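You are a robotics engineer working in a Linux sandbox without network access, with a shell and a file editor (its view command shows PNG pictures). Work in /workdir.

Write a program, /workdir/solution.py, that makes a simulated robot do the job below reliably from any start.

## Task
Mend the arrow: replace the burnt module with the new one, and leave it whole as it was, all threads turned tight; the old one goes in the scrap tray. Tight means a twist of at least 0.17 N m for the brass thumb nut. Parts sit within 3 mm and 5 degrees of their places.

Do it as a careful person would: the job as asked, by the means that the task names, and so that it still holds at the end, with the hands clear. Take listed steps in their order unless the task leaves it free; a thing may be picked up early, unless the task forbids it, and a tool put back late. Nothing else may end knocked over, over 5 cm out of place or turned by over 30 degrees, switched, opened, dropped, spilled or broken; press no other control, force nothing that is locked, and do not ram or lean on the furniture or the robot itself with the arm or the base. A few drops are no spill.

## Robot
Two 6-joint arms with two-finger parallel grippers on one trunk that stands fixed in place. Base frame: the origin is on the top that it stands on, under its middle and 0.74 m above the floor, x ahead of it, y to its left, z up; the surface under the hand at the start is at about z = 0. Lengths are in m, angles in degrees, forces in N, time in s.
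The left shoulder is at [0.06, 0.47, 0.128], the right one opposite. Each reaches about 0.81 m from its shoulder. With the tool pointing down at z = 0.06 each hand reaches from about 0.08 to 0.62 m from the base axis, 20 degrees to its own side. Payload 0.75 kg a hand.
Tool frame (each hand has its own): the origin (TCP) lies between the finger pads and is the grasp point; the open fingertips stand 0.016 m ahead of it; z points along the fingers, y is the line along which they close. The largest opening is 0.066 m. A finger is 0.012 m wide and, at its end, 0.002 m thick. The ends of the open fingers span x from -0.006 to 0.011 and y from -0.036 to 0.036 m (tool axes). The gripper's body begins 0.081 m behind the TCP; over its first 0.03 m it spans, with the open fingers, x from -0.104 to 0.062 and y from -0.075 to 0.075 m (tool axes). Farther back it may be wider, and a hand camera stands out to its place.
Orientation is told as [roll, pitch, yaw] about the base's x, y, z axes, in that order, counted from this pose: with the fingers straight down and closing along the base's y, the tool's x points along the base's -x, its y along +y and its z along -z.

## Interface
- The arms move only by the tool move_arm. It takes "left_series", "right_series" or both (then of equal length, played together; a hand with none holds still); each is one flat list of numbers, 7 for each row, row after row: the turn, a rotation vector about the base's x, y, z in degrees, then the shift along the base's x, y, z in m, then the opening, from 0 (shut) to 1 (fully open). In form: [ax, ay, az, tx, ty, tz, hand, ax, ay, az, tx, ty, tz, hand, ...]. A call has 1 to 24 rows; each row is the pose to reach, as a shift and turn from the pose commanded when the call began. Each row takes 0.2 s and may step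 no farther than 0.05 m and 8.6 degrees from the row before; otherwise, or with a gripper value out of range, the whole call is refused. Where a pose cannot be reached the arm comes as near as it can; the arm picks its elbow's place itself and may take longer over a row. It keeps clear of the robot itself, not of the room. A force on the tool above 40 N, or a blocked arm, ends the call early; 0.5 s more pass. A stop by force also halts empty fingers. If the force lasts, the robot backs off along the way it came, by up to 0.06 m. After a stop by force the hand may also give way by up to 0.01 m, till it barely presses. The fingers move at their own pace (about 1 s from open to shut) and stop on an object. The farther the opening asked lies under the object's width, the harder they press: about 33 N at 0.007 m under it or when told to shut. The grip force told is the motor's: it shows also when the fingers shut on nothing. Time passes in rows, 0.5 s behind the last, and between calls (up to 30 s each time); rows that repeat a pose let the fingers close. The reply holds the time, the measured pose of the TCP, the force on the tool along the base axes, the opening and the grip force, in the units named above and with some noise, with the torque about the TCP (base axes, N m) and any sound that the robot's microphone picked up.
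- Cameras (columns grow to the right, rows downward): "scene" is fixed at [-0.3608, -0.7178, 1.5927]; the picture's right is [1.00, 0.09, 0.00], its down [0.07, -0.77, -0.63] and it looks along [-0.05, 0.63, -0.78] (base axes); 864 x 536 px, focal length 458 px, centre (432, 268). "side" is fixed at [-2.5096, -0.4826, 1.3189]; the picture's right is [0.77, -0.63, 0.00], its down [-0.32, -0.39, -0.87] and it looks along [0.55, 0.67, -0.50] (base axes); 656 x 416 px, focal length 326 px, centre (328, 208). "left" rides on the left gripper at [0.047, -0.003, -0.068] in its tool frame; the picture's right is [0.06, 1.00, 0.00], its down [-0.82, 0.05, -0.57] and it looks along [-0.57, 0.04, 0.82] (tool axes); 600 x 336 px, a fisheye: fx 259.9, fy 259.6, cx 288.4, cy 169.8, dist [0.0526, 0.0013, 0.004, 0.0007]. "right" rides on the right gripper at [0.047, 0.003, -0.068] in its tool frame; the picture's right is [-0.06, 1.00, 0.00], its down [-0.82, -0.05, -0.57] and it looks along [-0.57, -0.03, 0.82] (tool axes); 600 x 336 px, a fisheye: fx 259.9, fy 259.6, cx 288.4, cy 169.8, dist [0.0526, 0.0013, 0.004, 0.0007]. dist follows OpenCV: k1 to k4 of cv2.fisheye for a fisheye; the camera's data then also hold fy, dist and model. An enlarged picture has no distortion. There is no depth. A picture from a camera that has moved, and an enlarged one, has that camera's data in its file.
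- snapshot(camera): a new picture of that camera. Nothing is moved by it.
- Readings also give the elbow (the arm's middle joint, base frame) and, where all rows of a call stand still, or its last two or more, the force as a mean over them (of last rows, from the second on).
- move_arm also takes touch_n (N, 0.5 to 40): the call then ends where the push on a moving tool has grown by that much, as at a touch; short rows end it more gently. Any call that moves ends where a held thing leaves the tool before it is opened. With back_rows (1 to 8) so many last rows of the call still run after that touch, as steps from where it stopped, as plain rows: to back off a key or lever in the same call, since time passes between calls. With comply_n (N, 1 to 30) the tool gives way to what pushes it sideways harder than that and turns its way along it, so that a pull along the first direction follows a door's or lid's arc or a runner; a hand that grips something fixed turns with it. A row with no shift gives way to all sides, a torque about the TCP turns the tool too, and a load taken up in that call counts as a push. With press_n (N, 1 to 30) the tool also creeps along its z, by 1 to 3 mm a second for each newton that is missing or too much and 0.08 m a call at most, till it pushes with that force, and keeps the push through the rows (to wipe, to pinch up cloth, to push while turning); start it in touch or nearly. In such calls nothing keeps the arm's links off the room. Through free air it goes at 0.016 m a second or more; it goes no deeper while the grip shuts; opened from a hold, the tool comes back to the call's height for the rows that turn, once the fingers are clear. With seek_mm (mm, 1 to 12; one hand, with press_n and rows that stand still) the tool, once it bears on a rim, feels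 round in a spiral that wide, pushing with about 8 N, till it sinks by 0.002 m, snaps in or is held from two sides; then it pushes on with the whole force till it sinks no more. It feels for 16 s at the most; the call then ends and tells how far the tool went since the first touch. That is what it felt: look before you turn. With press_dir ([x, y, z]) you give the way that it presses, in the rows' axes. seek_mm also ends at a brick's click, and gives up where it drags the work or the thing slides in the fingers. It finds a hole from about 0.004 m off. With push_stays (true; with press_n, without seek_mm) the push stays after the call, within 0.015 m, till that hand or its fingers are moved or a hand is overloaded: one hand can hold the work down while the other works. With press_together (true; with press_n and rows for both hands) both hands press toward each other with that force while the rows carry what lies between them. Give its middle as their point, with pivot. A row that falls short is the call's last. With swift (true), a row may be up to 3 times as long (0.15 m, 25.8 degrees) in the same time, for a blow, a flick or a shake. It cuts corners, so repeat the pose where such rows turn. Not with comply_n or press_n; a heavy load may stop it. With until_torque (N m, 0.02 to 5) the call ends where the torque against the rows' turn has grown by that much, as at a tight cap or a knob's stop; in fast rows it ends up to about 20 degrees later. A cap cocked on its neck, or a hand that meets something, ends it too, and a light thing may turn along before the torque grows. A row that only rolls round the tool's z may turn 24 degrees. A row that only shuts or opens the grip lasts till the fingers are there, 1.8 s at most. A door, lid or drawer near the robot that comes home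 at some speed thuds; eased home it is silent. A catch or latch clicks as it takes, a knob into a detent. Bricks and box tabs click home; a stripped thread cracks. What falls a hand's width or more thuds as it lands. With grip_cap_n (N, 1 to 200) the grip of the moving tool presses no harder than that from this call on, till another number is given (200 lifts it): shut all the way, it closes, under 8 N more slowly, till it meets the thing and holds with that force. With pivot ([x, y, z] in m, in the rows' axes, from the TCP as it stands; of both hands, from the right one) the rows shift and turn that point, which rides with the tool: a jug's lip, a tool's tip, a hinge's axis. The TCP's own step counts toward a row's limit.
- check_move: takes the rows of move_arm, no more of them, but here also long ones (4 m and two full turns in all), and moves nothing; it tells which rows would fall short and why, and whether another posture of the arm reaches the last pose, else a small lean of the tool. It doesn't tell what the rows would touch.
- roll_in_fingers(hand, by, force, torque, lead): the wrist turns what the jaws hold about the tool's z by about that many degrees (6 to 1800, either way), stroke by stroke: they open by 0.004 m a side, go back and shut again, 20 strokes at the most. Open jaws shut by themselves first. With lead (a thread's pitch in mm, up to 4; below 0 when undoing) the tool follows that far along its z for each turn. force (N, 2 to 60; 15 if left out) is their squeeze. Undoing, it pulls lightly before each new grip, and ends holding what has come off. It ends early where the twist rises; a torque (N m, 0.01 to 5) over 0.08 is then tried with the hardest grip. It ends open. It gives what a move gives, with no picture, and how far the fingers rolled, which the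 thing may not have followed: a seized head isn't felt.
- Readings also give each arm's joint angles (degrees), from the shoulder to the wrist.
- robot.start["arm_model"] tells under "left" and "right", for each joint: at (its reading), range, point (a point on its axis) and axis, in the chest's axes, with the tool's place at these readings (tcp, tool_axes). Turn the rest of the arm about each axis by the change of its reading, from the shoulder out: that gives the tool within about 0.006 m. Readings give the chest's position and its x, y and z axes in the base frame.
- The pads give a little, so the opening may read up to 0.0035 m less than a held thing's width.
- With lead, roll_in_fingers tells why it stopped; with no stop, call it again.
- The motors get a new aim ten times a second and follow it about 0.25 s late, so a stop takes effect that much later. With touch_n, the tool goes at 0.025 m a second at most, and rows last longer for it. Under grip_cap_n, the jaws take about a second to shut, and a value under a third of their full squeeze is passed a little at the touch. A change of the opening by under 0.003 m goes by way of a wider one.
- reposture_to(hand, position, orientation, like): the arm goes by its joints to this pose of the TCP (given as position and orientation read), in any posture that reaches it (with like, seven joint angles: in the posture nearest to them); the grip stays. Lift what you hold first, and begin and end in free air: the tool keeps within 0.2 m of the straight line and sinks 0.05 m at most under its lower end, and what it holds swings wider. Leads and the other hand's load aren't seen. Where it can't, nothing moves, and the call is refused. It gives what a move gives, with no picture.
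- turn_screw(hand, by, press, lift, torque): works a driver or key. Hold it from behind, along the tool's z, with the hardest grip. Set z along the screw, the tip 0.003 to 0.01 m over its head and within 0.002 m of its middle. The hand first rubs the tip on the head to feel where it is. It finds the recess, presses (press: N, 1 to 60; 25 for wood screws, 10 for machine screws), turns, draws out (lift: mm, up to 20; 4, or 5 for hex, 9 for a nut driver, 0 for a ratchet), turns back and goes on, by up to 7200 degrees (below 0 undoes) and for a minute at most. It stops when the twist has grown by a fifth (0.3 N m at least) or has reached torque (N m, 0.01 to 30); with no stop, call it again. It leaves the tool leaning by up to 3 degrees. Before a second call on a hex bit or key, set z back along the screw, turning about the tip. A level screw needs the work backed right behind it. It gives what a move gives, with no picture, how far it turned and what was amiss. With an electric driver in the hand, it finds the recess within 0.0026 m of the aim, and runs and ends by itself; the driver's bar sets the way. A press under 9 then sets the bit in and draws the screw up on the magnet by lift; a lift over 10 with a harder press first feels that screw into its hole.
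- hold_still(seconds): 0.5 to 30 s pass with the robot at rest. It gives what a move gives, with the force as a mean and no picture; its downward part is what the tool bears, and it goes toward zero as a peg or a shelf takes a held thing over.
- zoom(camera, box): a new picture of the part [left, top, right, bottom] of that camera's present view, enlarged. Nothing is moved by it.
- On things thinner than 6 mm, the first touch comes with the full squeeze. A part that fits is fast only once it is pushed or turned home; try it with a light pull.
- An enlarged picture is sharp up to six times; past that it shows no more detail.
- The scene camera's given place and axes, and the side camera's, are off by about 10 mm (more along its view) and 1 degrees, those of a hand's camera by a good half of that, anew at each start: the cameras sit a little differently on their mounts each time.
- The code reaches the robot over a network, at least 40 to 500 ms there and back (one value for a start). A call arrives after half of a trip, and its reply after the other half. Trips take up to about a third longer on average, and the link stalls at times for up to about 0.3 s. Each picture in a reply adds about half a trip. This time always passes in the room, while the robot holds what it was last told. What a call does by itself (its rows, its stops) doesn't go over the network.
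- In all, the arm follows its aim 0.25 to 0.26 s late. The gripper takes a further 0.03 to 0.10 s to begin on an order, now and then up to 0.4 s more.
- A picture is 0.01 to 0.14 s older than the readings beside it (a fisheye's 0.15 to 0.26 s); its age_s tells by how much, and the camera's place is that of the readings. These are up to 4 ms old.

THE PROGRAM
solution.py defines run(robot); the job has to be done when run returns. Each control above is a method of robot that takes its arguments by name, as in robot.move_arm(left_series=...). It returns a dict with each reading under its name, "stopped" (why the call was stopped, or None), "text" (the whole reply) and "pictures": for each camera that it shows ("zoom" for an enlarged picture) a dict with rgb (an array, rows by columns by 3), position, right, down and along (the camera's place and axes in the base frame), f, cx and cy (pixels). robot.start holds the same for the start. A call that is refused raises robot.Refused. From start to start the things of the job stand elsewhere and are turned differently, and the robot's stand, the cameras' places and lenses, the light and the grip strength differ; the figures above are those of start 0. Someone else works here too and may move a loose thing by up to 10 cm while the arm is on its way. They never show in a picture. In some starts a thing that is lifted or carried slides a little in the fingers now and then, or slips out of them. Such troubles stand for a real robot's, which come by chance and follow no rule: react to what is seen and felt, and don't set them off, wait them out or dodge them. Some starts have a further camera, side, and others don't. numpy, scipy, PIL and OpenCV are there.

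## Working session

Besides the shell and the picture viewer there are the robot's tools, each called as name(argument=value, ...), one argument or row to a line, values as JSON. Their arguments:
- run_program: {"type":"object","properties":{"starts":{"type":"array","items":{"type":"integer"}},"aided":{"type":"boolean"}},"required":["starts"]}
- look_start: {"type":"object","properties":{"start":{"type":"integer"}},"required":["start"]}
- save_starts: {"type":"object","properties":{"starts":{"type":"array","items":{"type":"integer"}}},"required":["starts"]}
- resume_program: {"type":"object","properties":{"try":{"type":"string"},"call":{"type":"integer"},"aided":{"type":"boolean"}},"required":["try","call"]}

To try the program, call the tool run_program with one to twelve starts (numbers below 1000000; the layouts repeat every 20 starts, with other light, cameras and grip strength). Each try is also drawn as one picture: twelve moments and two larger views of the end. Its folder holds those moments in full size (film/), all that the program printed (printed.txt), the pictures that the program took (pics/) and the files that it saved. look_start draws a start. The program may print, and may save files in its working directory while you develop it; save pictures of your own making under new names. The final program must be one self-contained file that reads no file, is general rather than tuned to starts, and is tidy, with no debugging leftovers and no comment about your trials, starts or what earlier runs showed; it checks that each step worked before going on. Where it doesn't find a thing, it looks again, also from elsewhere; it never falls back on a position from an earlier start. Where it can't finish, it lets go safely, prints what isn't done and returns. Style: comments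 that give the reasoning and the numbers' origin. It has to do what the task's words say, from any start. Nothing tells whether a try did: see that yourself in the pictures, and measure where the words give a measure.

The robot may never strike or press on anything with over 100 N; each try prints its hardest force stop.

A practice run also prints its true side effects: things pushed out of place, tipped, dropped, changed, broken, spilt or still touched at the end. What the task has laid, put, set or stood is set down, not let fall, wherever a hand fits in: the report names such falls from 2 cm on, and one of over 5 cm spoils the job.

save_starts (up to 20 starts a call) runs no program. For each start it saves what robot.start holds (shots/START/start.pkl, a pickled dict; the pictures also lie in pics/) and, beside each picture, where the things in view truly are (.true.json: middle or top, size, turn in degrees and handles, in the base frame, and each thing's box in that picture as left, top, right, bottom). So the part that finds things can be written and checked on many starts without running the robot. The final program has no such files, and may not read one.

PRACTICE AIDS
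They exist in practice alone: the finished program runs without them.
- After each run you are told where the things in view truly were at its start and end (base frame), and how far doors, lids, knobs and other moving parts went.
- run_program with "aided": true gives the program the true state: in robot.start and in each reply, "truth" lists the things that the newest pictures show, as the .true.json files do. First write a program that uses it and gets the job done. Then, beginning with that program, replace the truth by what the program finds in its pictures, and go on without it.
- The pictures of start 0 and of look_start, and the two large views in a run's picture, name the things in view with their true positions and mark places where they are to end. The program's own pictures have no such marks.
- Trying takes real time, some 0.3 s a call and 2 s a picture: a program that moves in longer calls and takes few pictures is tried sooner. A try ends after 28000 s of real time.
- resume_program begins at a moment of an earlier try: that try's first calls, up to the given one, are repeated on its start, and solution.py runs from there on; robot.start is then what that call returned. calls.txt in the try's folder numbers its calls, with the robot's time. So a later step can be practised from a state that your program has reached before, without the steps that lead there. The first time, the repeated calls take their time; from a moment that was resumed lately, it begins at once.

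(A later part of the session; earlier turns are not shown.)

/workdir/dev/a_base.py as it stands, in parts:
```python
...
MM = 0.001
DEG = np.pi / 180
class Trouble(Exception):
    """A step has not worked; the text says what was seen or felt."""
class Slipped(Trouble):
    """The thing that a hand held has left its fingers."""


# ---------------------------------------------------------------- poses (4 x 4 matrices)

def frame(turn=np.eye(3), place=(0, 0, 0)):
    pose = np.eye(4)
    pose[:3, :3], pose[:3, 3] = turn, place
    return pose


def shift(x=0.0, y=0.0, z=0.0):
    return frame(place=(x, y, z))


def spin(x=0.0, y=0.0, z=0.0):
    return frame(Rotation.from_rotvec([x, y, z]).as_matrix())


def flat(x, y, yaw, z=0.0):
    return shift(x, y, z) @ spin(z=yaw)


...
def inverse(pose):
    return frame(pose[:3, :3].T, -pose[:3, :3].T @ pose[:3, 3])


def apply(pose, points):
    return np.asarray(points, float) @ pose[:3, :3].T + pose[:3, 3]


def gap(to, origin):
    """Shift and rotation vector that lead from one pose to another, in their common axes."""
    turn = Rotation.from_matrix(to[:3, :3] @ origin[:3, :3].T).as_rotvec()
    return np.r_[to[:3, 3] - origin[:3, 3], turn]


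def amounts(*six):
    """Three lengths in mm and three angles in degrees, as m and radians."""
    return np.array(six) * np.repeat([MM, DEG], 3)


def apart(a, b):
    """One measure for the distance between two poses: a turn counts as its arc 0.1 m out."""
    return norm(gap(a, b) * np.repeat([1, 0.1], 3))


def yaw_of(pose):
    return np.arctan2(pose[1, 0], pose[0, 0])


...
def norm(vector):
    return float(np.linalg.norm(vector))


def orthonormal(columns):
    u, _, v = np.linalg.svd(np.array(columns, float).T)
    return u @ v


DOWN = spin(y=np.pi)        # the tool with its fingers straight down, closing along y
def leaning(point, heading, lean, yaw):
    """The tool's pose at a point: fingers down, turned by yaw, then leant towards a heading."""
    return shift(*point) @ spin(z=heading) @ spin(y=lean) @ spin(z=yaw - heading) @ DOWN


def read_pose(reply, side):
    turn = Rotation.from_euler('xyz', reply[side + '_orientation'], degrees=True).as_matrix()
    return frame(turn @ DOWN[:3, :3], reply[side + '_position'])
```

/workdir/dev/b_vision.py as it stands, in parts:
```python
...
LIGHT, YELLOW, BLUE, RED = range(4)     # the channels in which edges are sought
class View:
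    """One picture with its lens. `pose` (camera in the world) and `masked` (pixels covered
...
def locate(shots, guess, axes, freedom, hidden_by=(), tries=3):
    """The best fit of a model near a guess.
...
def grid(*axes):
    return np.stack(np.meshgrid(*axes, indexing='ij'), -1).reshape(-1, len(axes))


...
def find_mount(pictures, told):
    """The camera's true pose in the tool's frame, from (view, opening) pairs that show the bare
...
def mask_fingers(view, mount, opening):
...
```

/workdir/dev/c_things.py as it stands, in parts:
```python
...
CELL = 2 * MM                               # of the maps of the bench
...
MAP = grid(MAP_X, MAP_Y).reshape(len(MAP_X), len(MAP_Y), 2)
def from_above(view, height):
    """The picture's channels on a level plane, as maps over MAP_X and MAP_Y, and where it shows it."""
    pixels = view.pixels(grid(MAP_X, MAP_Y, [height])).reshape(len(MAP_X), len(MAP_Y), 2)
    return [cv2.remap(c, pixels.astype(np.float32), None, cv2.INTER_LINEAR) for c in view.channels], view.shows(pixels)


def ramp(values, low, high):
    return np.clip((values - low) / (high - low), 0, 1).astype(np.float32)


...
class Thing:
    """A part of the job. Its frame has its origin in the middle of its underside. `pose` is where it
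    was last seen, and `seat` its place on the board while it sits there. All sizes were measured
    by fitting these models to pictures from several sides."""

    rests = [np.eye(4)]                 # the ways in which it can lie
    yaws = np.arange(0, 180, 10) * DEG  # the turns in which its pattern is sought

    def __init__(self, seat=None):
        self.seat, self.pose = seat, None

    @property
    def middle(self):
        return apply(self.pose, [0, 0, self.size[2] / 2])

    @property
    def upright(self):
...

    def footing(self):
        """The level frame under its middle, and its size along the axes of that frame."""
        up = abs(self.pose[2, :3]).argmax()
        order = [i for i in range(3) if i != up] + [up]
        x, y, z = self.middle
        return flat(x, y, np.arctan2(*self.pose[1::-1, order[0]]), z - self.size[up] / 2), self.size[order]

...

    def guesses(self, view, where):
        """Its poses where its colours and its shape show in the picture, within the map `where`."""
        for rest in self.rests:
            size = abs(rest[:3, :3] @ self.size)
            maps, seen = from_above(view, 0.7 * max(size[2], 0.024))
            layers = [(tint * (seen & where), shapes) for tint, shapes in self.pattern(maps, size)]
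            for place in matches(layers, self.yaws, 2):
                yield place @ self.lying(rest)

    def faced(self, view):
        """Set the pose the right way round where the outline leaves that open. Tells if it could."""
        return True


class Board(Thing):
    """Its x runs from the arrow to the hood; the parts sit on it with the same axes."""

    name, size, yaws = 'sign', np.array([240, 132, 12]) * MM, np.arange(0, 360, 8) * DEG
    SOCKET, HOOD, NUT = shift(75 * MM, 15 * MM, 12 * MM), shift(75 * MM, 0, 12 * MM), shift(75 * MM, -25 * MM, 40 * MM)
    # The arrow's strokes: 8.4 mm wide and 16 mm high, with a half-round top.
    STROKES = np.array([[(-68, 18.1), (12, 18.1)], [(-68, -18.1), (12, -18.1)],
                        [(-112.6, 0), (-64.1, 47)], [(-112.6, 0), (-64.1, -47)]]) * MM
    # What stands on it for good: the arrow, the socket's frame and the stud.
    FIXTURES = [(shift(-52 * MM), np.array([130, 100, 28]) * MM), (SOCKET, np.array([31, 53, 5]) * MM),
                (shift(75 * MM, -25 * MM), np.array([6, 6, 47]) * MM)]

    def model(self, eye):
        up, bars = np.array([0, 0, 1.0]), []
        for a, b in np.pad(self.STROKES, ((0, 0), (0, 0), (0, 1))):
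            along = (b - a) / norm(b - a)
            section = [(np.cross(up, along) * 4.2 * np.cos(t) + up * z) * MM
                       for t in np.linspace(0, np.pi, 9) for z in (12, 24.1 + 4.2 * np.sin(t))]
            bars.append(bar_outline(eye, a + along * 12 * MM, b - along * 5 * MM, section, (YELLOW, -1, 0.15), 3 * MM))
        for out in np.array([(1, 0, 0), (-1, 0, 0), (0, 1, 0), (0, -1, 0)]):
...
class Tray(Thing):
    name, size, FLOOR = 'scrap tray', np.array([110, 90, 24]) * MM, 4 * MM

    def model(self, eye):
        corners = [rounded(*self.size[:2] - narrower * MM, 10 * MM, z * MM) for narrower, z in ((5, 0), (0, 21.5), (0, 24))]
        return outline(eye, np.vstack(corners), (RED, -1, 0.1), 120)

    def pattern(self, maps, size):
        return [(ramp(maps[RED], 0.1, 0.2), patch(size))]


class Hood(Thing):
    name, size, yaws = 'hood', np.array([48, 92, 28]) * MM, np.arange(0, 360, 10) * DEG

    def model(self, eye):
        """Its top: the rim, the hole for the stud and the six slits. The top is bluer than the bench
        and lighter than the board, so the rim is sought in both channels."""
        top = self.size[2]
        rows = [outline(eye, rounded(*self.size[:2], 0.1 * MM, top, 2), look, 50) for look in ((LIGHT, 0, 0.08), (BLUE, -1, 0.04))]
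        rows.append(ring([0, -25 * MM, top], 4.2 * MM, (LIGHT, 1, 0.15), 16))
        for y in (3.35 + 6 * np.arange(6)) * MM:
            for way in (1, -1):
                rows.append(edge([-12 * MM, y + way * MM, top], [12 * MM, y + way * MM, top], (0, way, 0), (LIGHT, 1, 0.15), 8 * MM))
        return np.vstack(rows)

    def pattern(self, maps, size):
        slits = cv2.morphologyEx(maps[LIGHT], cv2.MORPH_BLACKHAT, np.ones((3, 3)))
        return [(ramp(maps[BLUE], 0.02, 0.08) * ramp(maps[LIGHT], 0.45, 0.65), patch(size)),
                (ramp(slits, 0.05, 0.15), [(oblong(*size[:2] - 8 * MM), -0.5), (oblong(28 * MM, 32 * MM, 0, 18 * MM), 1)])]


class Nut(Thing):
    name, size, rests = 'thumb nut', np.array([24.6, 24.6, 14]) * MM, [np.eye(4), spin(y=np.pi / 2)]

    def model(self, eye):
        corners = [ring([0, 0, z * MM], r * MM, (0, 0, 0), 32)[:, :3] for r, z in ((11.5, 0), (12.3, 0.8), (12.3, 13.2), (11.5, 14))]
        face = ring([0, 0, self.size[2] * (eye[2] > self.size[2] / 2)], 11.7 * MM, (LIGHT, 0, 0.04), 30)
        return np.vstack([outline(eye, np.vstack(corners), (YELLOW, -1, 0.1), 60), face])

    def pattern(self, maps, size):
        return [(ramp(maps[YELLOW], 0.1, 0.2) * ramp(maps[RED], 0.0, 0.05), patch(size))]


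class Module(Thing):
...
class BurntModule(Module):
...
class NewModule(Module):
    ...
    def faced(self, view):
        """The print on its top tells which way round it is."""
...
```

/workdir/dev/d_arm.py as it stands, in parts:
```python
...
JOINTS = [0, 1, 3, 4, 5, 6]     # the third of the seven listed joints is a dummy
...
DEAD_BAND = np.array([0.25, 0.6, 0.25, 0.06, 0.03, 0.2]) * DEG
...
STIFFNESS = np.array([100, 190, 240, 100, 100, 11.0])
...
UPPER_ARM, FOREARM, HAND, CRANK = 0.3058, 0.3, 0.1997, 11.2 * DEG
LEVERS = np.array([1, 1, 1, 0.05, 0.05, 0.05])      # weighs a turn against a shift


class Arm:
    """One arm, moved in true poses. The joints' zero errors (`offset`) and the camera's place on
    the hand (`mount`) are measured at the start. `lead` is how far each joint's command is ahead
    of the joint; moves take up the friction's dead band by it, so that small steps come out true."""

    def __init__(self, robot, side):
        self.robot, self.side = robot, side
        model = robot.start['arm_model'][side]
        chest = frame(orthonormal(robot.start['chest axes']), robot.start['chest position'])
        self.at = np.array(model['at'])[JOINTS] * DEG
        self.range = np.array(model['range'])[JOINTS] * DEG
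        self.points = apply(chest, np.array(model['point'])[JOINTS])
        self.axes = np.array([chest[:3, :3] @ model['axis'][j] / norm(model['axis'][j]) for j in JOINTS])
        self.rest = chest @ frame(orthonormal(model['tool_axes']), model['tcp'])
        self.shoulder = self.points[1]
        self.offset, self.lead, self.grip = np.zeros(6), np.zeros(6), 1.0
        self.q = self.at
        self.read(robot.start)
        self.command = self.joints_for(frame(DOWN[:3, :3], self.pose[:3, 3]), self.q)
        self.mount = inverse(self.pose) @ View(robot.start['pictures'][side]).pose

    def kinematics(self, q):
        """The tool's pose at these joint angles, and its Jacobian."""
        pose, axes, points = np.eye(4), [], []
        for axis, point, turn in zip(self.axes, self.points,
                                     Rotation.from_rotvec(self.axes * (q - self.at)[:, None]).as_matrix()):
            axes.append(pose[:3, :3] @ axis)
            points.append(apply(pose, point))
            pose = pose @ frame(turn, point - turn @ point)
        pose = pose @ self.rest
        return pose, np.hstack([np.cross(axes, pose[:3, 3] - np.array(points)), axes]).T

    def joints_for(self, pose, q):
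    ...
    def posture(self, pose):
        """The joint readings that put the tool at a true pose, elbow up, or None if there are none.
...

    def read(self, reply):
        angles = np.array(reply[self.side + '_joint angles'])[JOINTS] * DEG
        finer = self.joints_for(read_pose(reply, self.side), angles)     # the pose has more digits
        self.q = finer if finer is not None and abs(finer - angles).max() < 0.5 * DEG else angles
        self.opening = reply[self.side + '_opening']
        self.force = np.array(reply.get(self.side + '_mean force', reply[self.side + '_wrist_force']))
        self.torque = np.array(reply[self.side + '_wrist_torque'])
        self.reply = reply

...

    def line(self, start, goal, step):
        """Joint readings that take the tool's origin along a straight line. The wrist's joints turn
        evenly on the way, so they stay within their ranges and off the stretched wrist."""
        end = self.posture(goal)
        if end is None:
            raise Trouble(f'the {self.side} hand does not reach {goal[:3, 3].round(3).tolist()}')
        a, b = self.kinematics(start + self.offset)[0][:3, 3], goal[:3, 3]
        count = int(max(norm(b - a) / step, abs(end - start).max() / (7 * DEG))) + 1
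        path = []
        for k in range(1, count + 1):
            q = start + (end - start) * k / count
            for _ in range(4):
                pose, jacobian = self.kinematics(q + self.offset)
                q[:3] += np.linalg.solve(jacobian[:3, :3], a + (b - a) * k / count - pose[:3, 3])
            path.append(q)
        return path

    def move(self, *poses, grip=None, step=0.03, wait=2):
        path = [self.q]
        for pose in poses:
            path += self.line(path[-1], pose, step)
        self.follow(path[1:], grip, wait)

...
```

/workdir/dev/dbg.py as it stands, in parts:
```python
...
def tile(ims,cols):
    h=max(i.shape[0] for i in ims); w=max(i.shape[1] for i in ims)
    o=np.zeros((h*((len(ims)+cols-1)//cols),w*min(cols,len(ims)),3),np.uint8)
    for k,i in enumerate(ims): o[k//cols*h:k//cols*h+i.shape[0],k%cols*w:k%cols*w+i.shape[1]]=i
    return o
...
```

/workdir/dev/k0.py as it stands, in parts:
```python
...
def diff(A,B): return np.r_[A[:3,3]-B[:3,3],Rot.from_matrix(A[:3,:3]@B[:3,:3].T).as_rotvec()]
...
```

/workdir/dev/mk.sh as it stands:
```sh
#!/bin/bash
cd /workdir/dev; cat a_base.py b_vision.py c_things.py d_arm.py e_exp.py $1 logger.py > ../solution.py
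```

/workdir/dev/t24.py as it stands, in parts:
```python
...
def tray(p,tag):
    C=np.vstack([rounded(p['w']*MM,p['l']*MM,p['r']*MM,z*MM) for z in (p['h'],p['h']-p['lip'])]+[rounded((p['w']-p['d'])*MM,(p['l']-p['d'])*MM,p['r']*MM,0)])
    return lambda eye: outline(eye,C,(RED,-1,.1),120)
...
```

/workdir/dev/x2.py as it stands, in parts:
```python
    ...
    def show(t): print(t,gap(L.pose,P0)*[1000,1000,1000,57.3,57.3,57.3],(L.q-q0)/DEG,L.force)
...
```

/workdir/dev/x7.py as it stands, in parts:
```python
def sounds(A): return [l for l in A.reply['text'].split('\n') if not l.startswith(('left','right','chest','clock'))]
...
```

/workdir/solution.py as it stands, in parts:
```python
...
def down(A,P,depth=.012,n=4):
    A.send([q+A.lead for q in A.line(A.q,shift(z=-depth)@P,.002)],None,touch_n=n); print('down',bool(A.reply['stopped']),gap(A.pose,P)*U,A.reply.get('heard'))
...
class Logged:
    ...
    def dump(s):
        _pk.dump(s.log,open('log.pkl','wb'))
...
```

```bash
cd /workdir/dev; sed -i '/self.scores = scores/d' c_things.py; cp d_arm.py old_d.py; python3 - <<'E'
s=open('d_arm.py').read()
head=s[:s.index('class Arm')]
kin=s[s.index('    def kinematics'):s.index('    def read(')]
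line=s[s.index('    def line('):s.index('    def move(')]
head=head.replace("LEVERS = np.array([1, 1, 1, 0.05, 0.05, 0.05])      # weighs a turn against a shift\n","FULL_OPENING = 66 * MM\nTIPS = shift(z=16 * MM)         # the fingertips in the tool's frame\nROLL = np.eye(6)[5]             # the joint that rolls the tool\n")
open('d_arm.py','w').write(head+'''class Arm:
    """One arm, moved in true poses. The joints' zero errors (`offset`) and the camera's place on
    the hand (`mount`) are measured at the start. `lead` is how far each joint's command is ahead
    of the joint; moves take up the friction's dead band by it, so that small steps come out true.
    `load` is the thing in its fingers, and `held` that thing's pose in the tool's frame."""

    def __init__(self, robot, side, sounds):
        self.robot, self.side, self.sounds = robot, side, sounds
        model = robot.start['arm_model'][side]
        chest = frame(orthonormal(robot.start['chest axes']), robot.start['chest position'])
        self.at = np.array(model['at'])[JOINTS] * DEG
        self.range = np.array(model['range'])[JOINTS] * DEG
        self.points = apply(chest, np.array(model['point'])[JOINTS])
        self.axes = np.array([chest[:3, :3] @ model['axis'][j] / norm(model['axis'][j]) for j in JOINTS])
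        self.home = chest @ frame(orthonormal(model['tool_axes']), model['tcp'])
        self.shoulder = self.points[1]
        self.offset, self.lead, self.grip = np.zeros(6), np.zeros(6), 1.0
        self.other = self.load = self.held = self.width = self.white = None
        self.calibrated = self.pressing = False
        self.q = self.at
        self.read(robot.start)
        self.command = self.joints_for(frame(DOWN[:3, :3], self.pose[:3, 3]), self.q)
        self.mount = inverse(self.pose) @ View(robot.start['pictures'][side]).pose

'''+kin.replace('self.rest','self.home')+'''    def pose_at(self, q):
        return self.kinematics(q + self.offset)[0]

    @property
    def pose(self):
        return self.pose_at(self.q)

    def read(self, reply):
        angles = np.array(reply[self.side + '_joint angles'])[JOINTS] * DEG
        finer = self.joints_for(read_pose(reply, self.side), angles)     # the pose has more digits
        self.q = finer if finer is not None and abs(finer - angles).max() < 0.5 * DEG else angles
        self.opening = reply[self.side + '_opening']
        self.force, self.torque = (np.array(reply[self.side + name]) for name in ('_wrist_force', '_wrist_torque'))
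        if self.load:
            self.load.pose = self.pose @ self.held

    def call(self, control, **arguments):
        reply = getattr(self.robot, control)(**arguments)
        if reply.get('heard'):
            self.sounds.append(reply['heard'])
        if self.side + '_opening' in reply:
            self.read(reply)
            self.other.read(reply)
        return reply

    def look(self, box=None):
        if box is None:
            view = View(self.call('snapshot', camera=self.side)['pictures'][self.side], self.white)
        else:
            view = View(self.call('zoom', camera=self.side, box=box)['pictures']['zoom'], self.white)
        view.arm, view.q, view.pose = self, self.q, self.pose @ self.mount
        view.doubt = amounts(2, 2, 1.5, 0.4, 0.4, 0.4) if self.calibrated else amounts(12, 12, 12, 3.5, 3.5, 3.5)
        mask_fingers(view, self.mount, self.opening)
        return view

    def send(self, targets, **options):
        """Play joint targets as rows, and tell why they were stopped, if they were. Rows count from
        the commanded pose, so that is kept track of; it lies off the readings by the joints' lead
        and by a sag that changes slowly."""
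        sag = self.command - self.q - self.lead
        began = self.q + self.lead
        ends, targets = [began] + list(targets), []
        for a, b in zip(ends, ends[1:]):        # a row may go 0.05 m and 8.6 degrees, a pure roll 24
            d = gap(self.kinematics(b + sag)[0], self.kinematics(a + sag)[0])
            turn = max(norm(d[3:]), abs(b - a).max()) / (7.5 * DEG if abs(b - a)[:5].max() > 1e-9 else 21 * DEG)
            count = int(max(norm(d[:3]) / 0.045, turn)) + 1
            targets += [a + (b - a) * k / count for k in range(1, count + 1)]
        for first in range(0, len(targets), 24):
            origin, rows = self.kinematics(self.command)[0], []
            for q in targets[first:first + 24]:
                d = gap(self.kinematics(q + sag)[0], origin)
                rows += [float(v) for v in (*(d[3:] / DEG), *d[:3], self.grip)]
            series = {self.side + '_series': rows}
            if self.other.pressing:             # a hand without rows would stop pressing
                series[self.other.side + '_series'] = [0, 0, 0, 0, 0, 0, self.other.grip] * (len(rows) // 7)
            stopped = self.call('move_arm', **series, **options)['stopped']
            self.command = q + sag
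            if stopped:     # the command is left where the tool is: on the rows' line, or else as read
                line = np.vstack([np.linspace(a, b, 8) for a, b in zip([began] + targets, targets)])
                nearest = line[np.argmin([apart(self.pose_at(q), self.pose) for q in line])]
                self.command = nearest + sag if 'line' in stopped else self.q
            self.lead = self.command - sag - self.q
            if self.load and self.opening < self.width - 5 * MM:
                thing, self.load = self.load, None
                self.ease()
                raise Slipped(f'the {thing.name} slipped out of the fingers')
            if stopped:
                return stopped
        return None

    def ease(self):
        """Take the command back to within the dead band, so that the arm pushes on nothing."""
        self.pressing = False
        if (abs(self.lead) > 1.01 * DEAD_BAND).any():
            self.send([self.q + self.lead * 0.5] + [self.q + np.clip(self.lead, -DEAD_BAND, DEAD_BAND)] * 2)
            self.lead = np.clip(self.lead, -DEAD_BAND, DEAD_BAND)

    def led(self, path):
        """Targets for a path of joint readings: each joint's command leads by its dead band in
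        the direction in which it is going."""
        lead, targets = np.clip(self.lead, -DEAD_BAND, DEAD_BAND), []
        for last, q in zip([self.q] + path, path):
            lead = np.clip(lead + 20 * (q - last), -DEAD_BAND, DEAD_BAND)
            targets.append(q + lead)
        return targets

    def follow(self, path, wait=2, **options):
        """Go through joint readings in free air."""
        start, targets = self.q, self.led(path)
        stopped = self.send(targets + targets[-1:] * wait, **options)
        if stopped:
            self.ease()
            raise Trouble(f'the {self.side} arm met something: {stopped}')
        # A joint that has been dragged along lags by its dead band; the rest is the arm's sag.
        lead = targets[-1] - path[-1]
        dragged = (abs(self.q - start) > 0.12 * DEG) & (abs(lead) > 0.99 * DEAD_BAND) & ((self.q - start) * lead > 0)
        self.lead = np.where(dragged, lead, np.clip(self.lead, -DEAD_BAND, DEAD_BAND))
        if abs(self.command - self.q - self.lead).max() > 2.5 * DEG:    # no sag is that large: the track was lost
            self.command = self.q + self.lead

'''+line.replace("self.kinematics(start + self.offset)[0][:3, 3]","self.pose_at(start)[:3, 3]")+'''    def move(self, goal, step=6 * MM, **options):
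        self.follow(self.line(self.q, goal, step), **options)

    def rise(self, height, step=6 * MM):
        self.move(shift(z=height) @ self.pose, step)

    def settle(self, goal, within=0.5 * MM, height=1.5 * MM, point=TIPS):
        """Correct small misses until the readings put a point of the tool at its goal. The big joints
        stick and slip by 1 to 2 mm, so the last of a sideways miss is taken out by leaning the wrist."""
        for _ in range(10):
            miss = gap(goal @ point, self.pose @ point)
            upright = norm(miss[3:5]) < 1.2 * DEG
            if upright and norm(miss[:2]) < within and abs(miss[2]) < height and abs(miss[5]) < 0.5 * DEG:
                return
            if not upright or norm(miss[:2]) > 3.5 * MM:
                self.move(goal, 3 * MM)
                continue
            pose, jacobian = self.kinematics(self.q + self.offset)
            jacobian[:3] += np.cross(jacobian[3:].T, pose[:3, :3] @ point[:3, 3]).T
            change = np.linalg.solve(jacobian, np.eye(6)[2] * miss[2] * 0.8 * (abs(miss[2]) > height))
            left = miss - jacobian @ change
            change[3:] += np.linalg.solve(jacobian[[0, 1, 5], 3:], left[[0, 1, 5]] * 0.85)
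            self.follow([self.q + change], wait=1)

    def set_down(self, depth):
        """Lower the tool until it bears on something that is expected `depth` below it. The arm is
        soft, about 1 N for each mm, so a command a few mm too deep makes a gentle contact."""
        start, reached = self.pose, self.q
        for beyond in (4, 7, 10, 13, 16):
            goal = shift(z=-depth - beyond * MM) @ start
            path = self.line(reached, goal, 2 * MM)
            targets = self.led(path)
            self.send(targets + targets[-1:] * 2)
            reached = path[-1]
            if self.pose[2, 3] - goal[2, 3] > 3 * MM:
                break

    def press(self, force, rows=3):
        """Push downward with about that many newtons (upward, if below zero) from where the tool is."""
        torques = self.kinematics(self.q + self.offset)[1][2] * -force
        push = torques / STIFFNESS + DEAD_BAND * np.clip(torques / 0.3, -1, 1)
        stopped = self.send(list(np.linspace(self.q + self.lead, self.q + push, rows + 1)[1:]) + [self.q + push])
        if stopped:
            raise Trouble(f'the {self.side} arm was stopped while it pressed: {stopped}')

    def roll(self, angle, step=20 * DEG, **options):
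        """Turn the last joint alone by that angle, whatever the others are pushing with."""
        start, count = self.q + self.lead, int(abs(angle) / step) + 1
        return self.send([start + ROLL * angle * min(k / count, 1) for k in range(1, count + 2)], **options)

    def set_grip(self, opening, force=200):
        """Open or shut the fingers where they are; that takes about a second."""
        self.grip = min(1.0, opening / FULL_OPENING)
        if opening:
            self.load = None
        self.send([self.q + self.lead] * 6, grip_cap_n=force)
''')
E
cat > e_job.py <<'E'


# ---------------------------------------------------------------- room to move

# The gripper as boxes, measured in the side camera's pictures: from and to along the tool's x,
# half the width (for the fingers, beyond half their opening), from and to behind the fingertips.
FINGER_BOXES = [(-3, 9, 6, 0, 12), (-10, 12, 12, 12, 25), (-17, 17, 18, 25, 45), (-26, 26, 25, 45, 85)]
BODY_BOXES = [(-20, 20, 75, 85, 112), (-32, 28, 35, 85, 140), (-40, 40, 40, 140, 230),      # rail, motor, wrist
              (25, 64, 12, 78, 102), (-116, -30, 24, 103, 145)]                             # two cameras
MAST = np.array([(0.05, 0.052), (0.06, 0.042), (0.10, 0.042), (0.11, 0.024)])       # its radius by height
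CRUISE = 0.06       # the tool's height on its way: fingers and load pass over all loose things, yet stay low


def gripper_boxes(pose, opening):
    boxes = np.array(FINGER_BOXES + BODY_BOXES) * MM
    boxes[:len(FINGER_BOXES), 2] += opening / 2
    return [(pose @ TIPS @ shift((x0 + x1) / 2, 0, -far), np.array([x1 - x0, 2 * half, far - near]))
            for x0, x1, half, near, far in boxes]


def box_points(pose, size):
    """Points all over a box's surface, at most 12 mm apart."""
    points = grid(*[np.linspace(-1, 1, int(length / (12 * MM)) + 2) for length in size])
    return apply(pose, (points[abs(points).max(1) > 0.999] + [0, 0, 1]) * size / 2)


@lru_cache
def gripper_points(opening_mm):
    return np.vstack([box_points(*box) for box in gripper_boxes(np.eye(4), opening_mm * MM)])


def distance(points, boxes):
    """How far each point is from the nearest of the boxes; below zero inside one."""
    least = np.full(len(points), np.inf)
    for pose, size in boxes:
        beyond = abs(apply(inverse(pose @ shift(z=size[2] / 2)), points)) - size / 2
        least = np.minimum(least, np.linalg.norm(np.maximum(beyond, 0), axis=1) + np.minimum(beyond.max(1), 0))
    return least


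class Bench:
    """What is known of the bench, and the ways of looking at it and of moving over it."""

    def __init__(self, robot):
        self.robot, self.sounds = robot, []
        self.left, self.right = self.arms = Arm(robot, 'left', self.sounds), Arm(robot, 'right', self.sounds)
        self.left.other, self.right.other = self.right, self.left
        self.board, self.tray, self.new = Board(), Tray(), NewModule()
        self.nut, self.hood, self.burnt = Nut(Board.NUT), Hood(Board.HOOD), BurntModule(Board.SOCKET)
        self.parts = [self.nut, self.hood, self.burnt, self.new]
        self.bare = np.zeros(MAP.shape[:2], bool)       # where the bare bench has been seen
        # The leaflet leans back by 1 in 2 behind all the job's things; its foot is at least this far out.
        self.back = 0.36

    def boxes(self, *but, arm=None):
        """All that is known to stand on the bench, and the other hand."""
        things = [self.board, self.tray] + self.parts
        boxes = [(thing.pose, thing.size) for thing in things if thing.pose is not None and thing not in but]
        if self.board.pose is not None:
            boxes += [(self.board.pose @ pose, size) for pose, size in Board.FIXTURES]
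        return boxes + (gripper_boxes(arm.other.pose, arm.other.opening) if arm else [])

    def room(self, pose, opening, boxes, load=None, slack=0.0):
        """The least distance of a hand at that pose, and of its load (a box in the tool's frame), from
        bench, mast, leaflet and boxes. The fingertips, which have to come near, are let off by `slack`."""
        points = gripper_points(round(opening / MM))
        if load:
            points = np.vstack([points, box_points(*load)])
        world = apply(pose, points)
        x, y, z = world.T
        free = np.min([z, np.hypot(x, y) - np.interp(z, *MAST.T), 0.9 * (self.back + z / 2 - x), distance(world, boxes)], axis=0)
        return (free + slack * ramp(points[:, 2], -0.03, 0.008)).min()

    def ease_of(self, arm, pose, opening, boxes, slack=0.0):
        """How well an arm can take a pose, as a length: its room, up to 25 mm, cut down near the end of
        its reach and near the stretched wrist. Below zero it cannot."""
        q = arm.posture(pose)
        if q is None:
            return -1.0
        spare = min(q[2] - 22 * DEG, abs(q[4]) - 8 * DEG, 172 * DEG - abs(q[5]), 110 * DEG - abs(q[3])) * MM / DEG
        return min(25 * MM, spare, self.room(pose, opening, boxes, slack=slack))

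    # ------------------------------------------------------------ moving

    def routes(self, arm, goal):
        """Ways to a goal as lists of stops, the low and direct ones first."""
        def raised(pose, height):
            return shift(z=max(0.0, height - pose[2, 3])) @ pose

        start = arm.pose
        for height in (CRUISE, 0.075, 0.09, 0.12, 0.16):
            yield [raised(start, height), raised(goal, height), goal]
        spots = grid([0.2, 0.26, 0.32], np.arange(-0.32, 0.33, 0.08), [0.09, 0.16])
        detour = np.linalg.norm(spots - start[:3, 3], axis=1) + np.linalg.norm(spots - goal[:3, 3], axis=1)
        for spot in spots[np.argsort(detour)]:      # the hand turns at a spot on the way
            yield [raised(start, spot[2] - 0.02), frame(start[:3, :3], spot), frame(goal[:3, :3], spot),
                   raised(goal, spot[2] - 0.02), goal]
            yield [raised(start, spot[2] - 0.02), frame(goal[:3, :3], spot), raised(goal, spot[2] - 0.02), goal]

    def travel(self, arm, goal, opening=None):
        """Take a hand to a pose by a way that keeps it clear of everything."""
        boxes, load = self.boxes(arm.load, arm=arm), arm.load and (arm.held, arm.load.size)
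        widest = max(arm.opening, opening or 0)
        ends = [(pose, self.room(pose, widest, boxes, load) - 3 * MM) for pose in (arm.pose, goal)]
        wanted = (12 if arm.calibrated else 30) * MM      # free moves stray by up to 8 mm
        best, best_path = -8 * MM, None
        for stops in self.routes(arm, goal):
            path, spare = [arm.q], 0.0
            try:
                for last, stop in zip([arm.pose] + stops, stops):
                    if apart(last, stop) > 1e-6:        # a pause at each stop, or the lag would cut the corner
                        leg = arm.line(path[-1], stop, 0.03 if apart(last, stop) > 0.06 else 0.012)
                        path += leg + leg[-1:] * 2
            except Trouble:
                continue
            for pose in (arm.pose_at(q) for a, b in zip(path, path[1:]) if a is not b for q in ((a + b) / 2, b)):
                needed = min(wanted, *(room + 0.3 * apart(pose, end) for end, room in ends))
                spare = min(spare, self.room(pose, widest, boxes, load) - needed)
                if spare <= best:
                    break
            if spare > best:
                best, best_path = spare, path
            if best == 0:
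                break
        if best_path is None:
            raise Trouble(f'the {arm.side} hand has no clear way to {goal[:3, 3].round(3).tolist()}')
        if opening is not None:
            arm.grip = min(1.0, opening / FULL_OPENING)
        arm.follow(best_path[1:] or best_path, wait=1)

    def withdraw(self, arm):
        """Take a hand out of the way, to a place ahead of its shoulder."""
        rest = shift(0.26, 0.95 * arm.shoulder[1], 0.22) @ DOWN
        if apart(arm.pose, rest) > 0.04:
            self.travel(arm, rest, FULL_OPENING)

    def viewpoint(self, arm, point, height, yaws=None, leans=(0, 20, 35, 45)):
        """Put a hand's camera over a point, leaning no more than its reach demands. Tells if it could."""
        heading = np.arctan2(*(arm.shoulder - point)[1::-1])
        if yaws is None:
            yaws = yaw_of(arm.pose @ DOWN) + np.array([0, 30, -30, 60, -60, 90, -90, 135, -135, 180]) * DEG
        self.withdraw(arm.other)
        for lean, yaw in product(leans, yaws):
            pose = leaning(point, heading, lean * DEG, yaw) @ shift(z=-height)
            if self.ease_of(arm, pose, FULL_OPENING, self.boxes(arm.load, arm=arm)) > 15 * MM:
                self.travel(arm, pose, None if arm.load else FULL_OPENING)
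                return True
        return False

    # ------------------------------------------------------------ seeing

    def put_on_record(self, thing, pose):
        thing.pose = pose
        if thing is self.board:
            for part in self.parts:
                if part.seat is not None:
                    part.pose = pose @ part.seat
        if thing in (self.board, self.tray, self.new) and pose[2, 3] < 8 * MM:
            self.back = max(self.back, box_points(pose, thing.size)[:, 0].max() + 10 * MM)

    def floor_under(self, thing, point):
        """The height of what a loose part would lie on at that point."""
        floor = 0.0
        for under, height in ((self.board, Board.size[2]), (self.tray, Tray.FLOOR), (self.hood, Hood.size[2])):
            if thing in self.parts and under is not thing and under.pose is not None and under.pose[2, 3] < 20 * MM:
                if (abs(apply(inverse(under.pose), point)[:2]) < under.size[:2] / 2).all():
                    floor = max(floor, under.pose[2, 3] + height)
        return floor

    def measure(self, view, thing, guess, astray=1.0):
        """Fit a thing near a guess, lying flat or, failing that, leaning on something."""
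        hiders = [(part.pose, part.size) for part in self.parts if part is not thing and part.pose is not None]
        hiders += gripper_boxes(view.arm.other.pose, view.arm.other.opening)
        base, size = footing(guess, thing.size)
        lying = frame(base[:3, :3] @ np.round(base[:3, :3].T @ guess[:3, :3] / 1.4 * 1.0) if abs(guess[2, :3]).max() > 0.99 else
                      nearest_level(guess[:3, :3]))
        base[2, 3] = self.floor_under(thing, base[:3, 3])
        return base, lying
E
echo
```

```text
(no output)
```

```bash
cd /workdir/dev; python3 - <<'E'
s=open('c_things.py').read()
a=s.index('    def footing(self)'); b=s.index('    def guesses(')
s=s[:a]+'''    def boxes(self):
        return [(self.pose, self.size)]

    def grasps(self, leans):
        """Tool poses in its frame, each with the width that it grips and a cost (a length)."""
        up = abs(self.pose[2, :3]).argmax()
        across = [i for i in range(3) if i != up]
        # The fingertips end 11 mm under its top, but at least 4 mm over what it lies on.
        depth = np.clip(self.size[up] - 11 * MM, 4 * MM, 12 * MM)
        base = flat(*self.middle[:2], np.arctan2(*self.pose[1::-1, across[0]]), self.middle[2] - self.size[up] / 2)
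        for lean, turn in product(leans, range(0, 360, 45 if self.round and up == 2 else 90)):
            width = self.size[across[turn % 180 == 0]]
            hand = spin(z=turn * DEG) @ spin(y=lean * DEG) @ DOWN
            pad, *corners = apply(hand, np.array([(0, 0, 9), (-3, 0, 16), (9, 0, 16)]) * MM)
            if width < 56 * MM:
                hand = base @ shift(-pad[0], -pad[1], depth - min(corner[2] for corner in corners)) @ hand
                yield inverse(self.pose) @ hand, width, abs(lean) * 0.25 * MM + 0.2 * (width - min(self.size[across]))

'''+s[b:]
s=s.replace("yield place @ self.lying(rest)","yield place @ shift(z=size[2] / 2) @ rest @ shift(z=-self.size[2] / 2)")
s=s.replace('''    yaws = np.arange(0, 180, 10) * DEG  # the turns in which its pattern is sought
''','''    yaws = np.arange(0, 180, 10) * DEG  # the turns in which its pattern is sought
    round, squeeze = False, 200         # if it may be gripped from any side; the grip's limit in N
''')
s=s.replace('''    # What stands on it for good: the arrow, the socket's frame and the stud.
    FIXTURES = [(shift(-52 * MM), np.array([130, 100, 28]) * MM), (SOCKET, np.array([31, 53, 5]) * MM),
                (shift(75 * MM, -25 * MM), np.array([6, 6, 47]) * MM)]
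''','''
    def boxes(self):
        """The plate, the socket's frame, the stud and the strokes."""
        boxes = [(np.eye(4), self.size), (self.SOCKET, np.array([31, 53, 5]) * MM),
                 (shift(*self.NUT[:2, 3]), np.array([6, 6, 47]) * MM)]
        boxes += [(flat(*(a + b) / 2, np.arctan2(*(b - a)[::-1])), np.array([norm(b - a) + 6 * MM, 9 * MM, 28 * MM]))
                  for a, b in self.STROKES]
        return [(self.pose @ pose, size) for pose, size in boxes]
''')
s=s.replace('''np.array([110, 90, 24]) * MM, 4 * MM
''','''np.array([110, 90, 24]) * MM, 4 * MM

    def boxes(self):
        """Its floor and its four walls."""
        boxes = [(self.pose, np.r_[self.size[:2], self.FLOOR])]
        for i, way in product((0, 1), (1, -1)):
            wall = np.where(np.arange(3) == i, 8 * MM, self.size)
            boxes.append((self.pose @ shift(*(self.size - wall) / 2 * way), wall))
        return boxes
''')
s=s.replace('''np.arange(0, 360, 10) * DEG

    def model''','''np.arange(0, 360, 10) * DEG
    squeeze = 20        # it is hollow

    def model''')
s=s.replace('''[np.eye(4), spin(y=np.pi / 2)]

''','''[np.eye(4), spin(y=np.pi / 2)]
    round = True

''')
open('c_things.py','w').write(s)

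s=open('e_job.py').read()
s=s[:s.index('    # ------------------------------------------------------------ seeing')]
a=s.index('    def boxes(self, *but'); b=s.index('    # ------------------------------------------------------------ moving')
s=s[:a]+'''    def boxes(self, but=None, hand=None):
        """All that is known to stand on the bench, but for one thing, and with a hand if one is named."""
        things = [thing for thing in [self.board, self.tray] + self.parts if thing.pose is not None and thing is not but]
        return [box for thing in things for box in thing.boxes()] + (gripper_boxes(hand.pose, hand.opening) if hand else [])

    def room(self, pose, opening, boxes, load=None, gain=1):
        """The least distance of a hand at that pose, and of its load (a box in the tool's frame), from bench,
        mast, leaflet and boxes. At the fingertips, which have to come near, a distance counts `gain` times."""
        points = gripper_points(round(opening / MM))
        if load:
            points = np.vstack([points, box_points(*load)])
        world = apply(pose, points)
        x, y, z = world.T
        free = np.min([z, np.hypot(x, y) - np.interp(z, *MAST.T), 0.9 * (self.back + z / 2 - x), distance(world, boxes)], axis=0)
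        return (free * (1 + (gain - 1) * ramp(points[:, 2], -0.03, 0.008))).min()

    def comfort(self, arm, pose, opening, boxes):
        """How well an arm can take a pose, as a length: its room, up to 22 mm, cut down near the end of
        its reach, near the stretched wrist and near the ends of the wrist's turns. Below zero it cannot."""
        q = arm.posture(pose)
        if q is None:
            return -1.0
        spare = min(q[2] - 22 * DEG, 2 * (abs(q[4]) - 8 * DEG), 110 * DEG - abs(q[3]), 2 * (170 * DEG - abs(q[5])))
        return min(22 * MM, spare / DEG * MM, self.room(pose, opening, boxes, gain=6))

'''+s[b:]
s=s.replace("self.boxes(arm.load, arm=arm)","self.boxes(arm.load, arm.other)").replace("self.ease_of(","self.comfort(")
s=s.replace('''CRUISE = 0.06 ''','''SWEEP = grid([0.27], np.arange(0.36, -0.3, -0.13), [0.0])      # a picture from 0.2 m covers a strip 0.14 m wide
CRUISE = 0.06 ''')
s+='''    def look_from_above(self, point, height, arms, yaws=None):
        """A picture of a point from whichever of the arms is nearer, or None if none gets there."""
        for arm in sorted(arms, key=lambda arm: norm(point - arm.shoulder) - 0.12 * (arm is self.left)):
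            if self.viewpoint(arm, point, height, yaws):
                view = arm.look()
                if arm.calibrated and not arm.load:
                    maps, seen = from_above(view, 0.0)
                    pale = (maps[LIGHT] > 0.45) & (maps[BLUE] < 0.15) & (maps[YELLOW] < 0.12) & (maps[RED] < 0.1)
                    seen &= np.linalg.norm(MAP - view.pose[:2, 3], axis=2) < view.pose[2, 3]
                    self.bare = np.where(seen, pale, self.bare)
                return view
        return None

    # ------------------------------------------------------------ seeing

    def record(self, thing, pose):
        thing.pose = pose
        if thing is self.board:
            for part in self.parts:
                if part.seat is not None:
                    part.pose = pose @ part.seat
        if thing in (self.board, self.tray, self.new):
            self.back = max(self.back, box_points(pose, thing.size)[:, 0].max() + 10 * MM)

    def laid_flat(self, thing, pose):
        """The nearest pose in which a thing lies flat on what is under it."""
        middle, floor = apply(pose, [0, 0, thing.size[2] / 2]), 0.0
        for under, height in ((self.board, Board.size[2]), (self.tray, Tray.FLOOR), (self.hood, Hood.size[2])):
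            if thing in self.parts and under is not thing and under.pose is not None:
                if (abs(apply(inverse(under.pose), middle)[:2]) < under.size[:2] / 2).all():
                    floor = max(floor, under.pose[2, 3] + height)
        up = abs(pose[2, :3]).argmax()
        axis = np.cross(pose[:3, up] * np.sign(pose[2, up]), [0, 0, 1])
        level = spin(*axis * np.arcsin(norm(axis)) / (norm(axis) + 1e-9)) @ frame(pose[:3, :3])
        return shift(*middle[:2], floor + thing.size[up] / 2) @ level @ shift(z=-thing.size[2] / 2)

    def fit(self, view, thing, guess, pivot, freedom):
        hiders = [(part.pose, part.size) for part in self.parts if part is not thing and part.pose is not None]
        hiders = [box for box in hiders if distance(guess[None, :3, 3], [box])[0] > -3 * MM]    # not what encloses it
        fit = locate([(view, thing.model)], guess, pivot, freedom, hiders + gripper_boxes(view.arm.other.pose, view.arm.other.opening))
        fit.sure = fit.share > 0.7 and fit.count > thing.least
        return fit

    def measure(self, view, thing, guess, astray):
        """Fit a thing within some mm of a guess: lying flat or, failing that, propped up on something."""
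        pivot, turn = shift(*apply(guess, [0, 0, thing.size[2] / 2])), astray * MM / max(thing.size) * 2 / DEG
        fit = self.fit(view, thing, self.laid_flat(thing, guess), pivot, amounts(astray, astray, 0.5, 0.2, 0.2, turn))
        if thing in self.parts and 0.3 < fit.share < 0.8:
            askew = self.fit(view, thing, guess, pivot, amounts(astray, astray, 5, 14, 14, turn))
            if askew.share > max(0.8, fit.share + 0.15) and askew.count > fit.count:
                return askew
        return fit

    def see(self, view, thing):
        """Measure a thing anew where it was; one on its seat goes by the board. Tells if it is there."""
        thing = thing if thing.seat is None else self.board
        fit = self.measure(view, thing, thing.pose, 3)
        if fit.sure:
            self.record(thing, fit.pose)
        return fit.sure

    def see_load(self, view):
        """Measure how a hand holds its load, which can slide and swivel between the pads."""
        arm, doubt, view.doubt = view.arm, view.doubt, np.zeros(6)
        for freedom in (amounts(1.5, 0.7, 1.5, 0.7, 2, 0.7), amounts(6, 1, 6, 2, 12, 2)):
            fit = self.fit(view, arm.load, arm.load.pose, arm.pose @ shift(z=8 * MM), freedom)
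            if fit.share > 0.8:
                break
        view.doubt = doubt
        if fit.sure:
            arm.load.pose, arm.held = fit.pose, inverse(arm.pose) @ fit.pose
        return fit.sure

    def candidates(self, view, thing):
        """Fits of a thing wherever the picture has its colours, the best first."""
        where = (MAP[..., 0] < self.back + 0.13) & (np.linalg.norm(MAP - view.pose[:2, 3], axis=2) < 1.3 * view.pose[2, 3])
        fits = [self.measure(view, thing, guess, 5) for guess in thing.guesses(view, where)]
        return sorted((fit for fit in fits if fit.share > 0.4), key=lambda fit: -fit.share * fit.count)

    def find(self, thing, arms=None):
        """Look for a thing where it was last seen, then round about there, then all over the bench.
        What looks like it from afar is looked at from near by. Returns the picture that shows it."""
        places, tried = [(point, 0.2, way * 90) for way in (1, -1) for point in SWEEP], []
        near = 0.16 if thing is self.board else 0.11
        if thing.pose is not None:
            at = thing.middle * [1, 1, 0]
            around = [(at + 0.08 * np.array([np.cos(t), np.sin(t), 0]), 0.15, None) for t in np.arange(4) * np.pi / 2]
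            places = [(at, near, None), (at, 0.2, 90), (at, 0.2, -90)] + around + places
        while places:
            point, height, yaw = places.pop(0)
            yaws = None if yaw is None else (yaw + np.array([0, 30, -30, 180, 90, -90])) * DEG
            view = self.look_from_above(point, height, arms or self.arms, yaws)
            if view is None:
                continue
            if thing.pose is not None and height == near and self.see(view, thing) and thing.faced(view):
                return view
            if thing.seat is not None:
                self.find(self.board, arms)
                places = [(thing.middle * [1, 1, 0], near, yaw) for yaw in (None, 0, 180)] * (not tried)
                tried.append(point)
                continue
            leads = []
            for fit in self.candidates(view, thing):
                middle = apply(fit.pose, [0, 0, thing.size[2] / 2]) * [1, 1, 0]
                if fit.sure and (thing is self.board or height == near and norm(middle - point) < 0.05):
                    self.record(thing, fit.pose)
                    if thing.faced(view):
                        return view
                # Each likely spot gets two close looks, from different sides because of glare.
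                earlier = sum(norm(middle - spot) < 0.03 for spot in tried)
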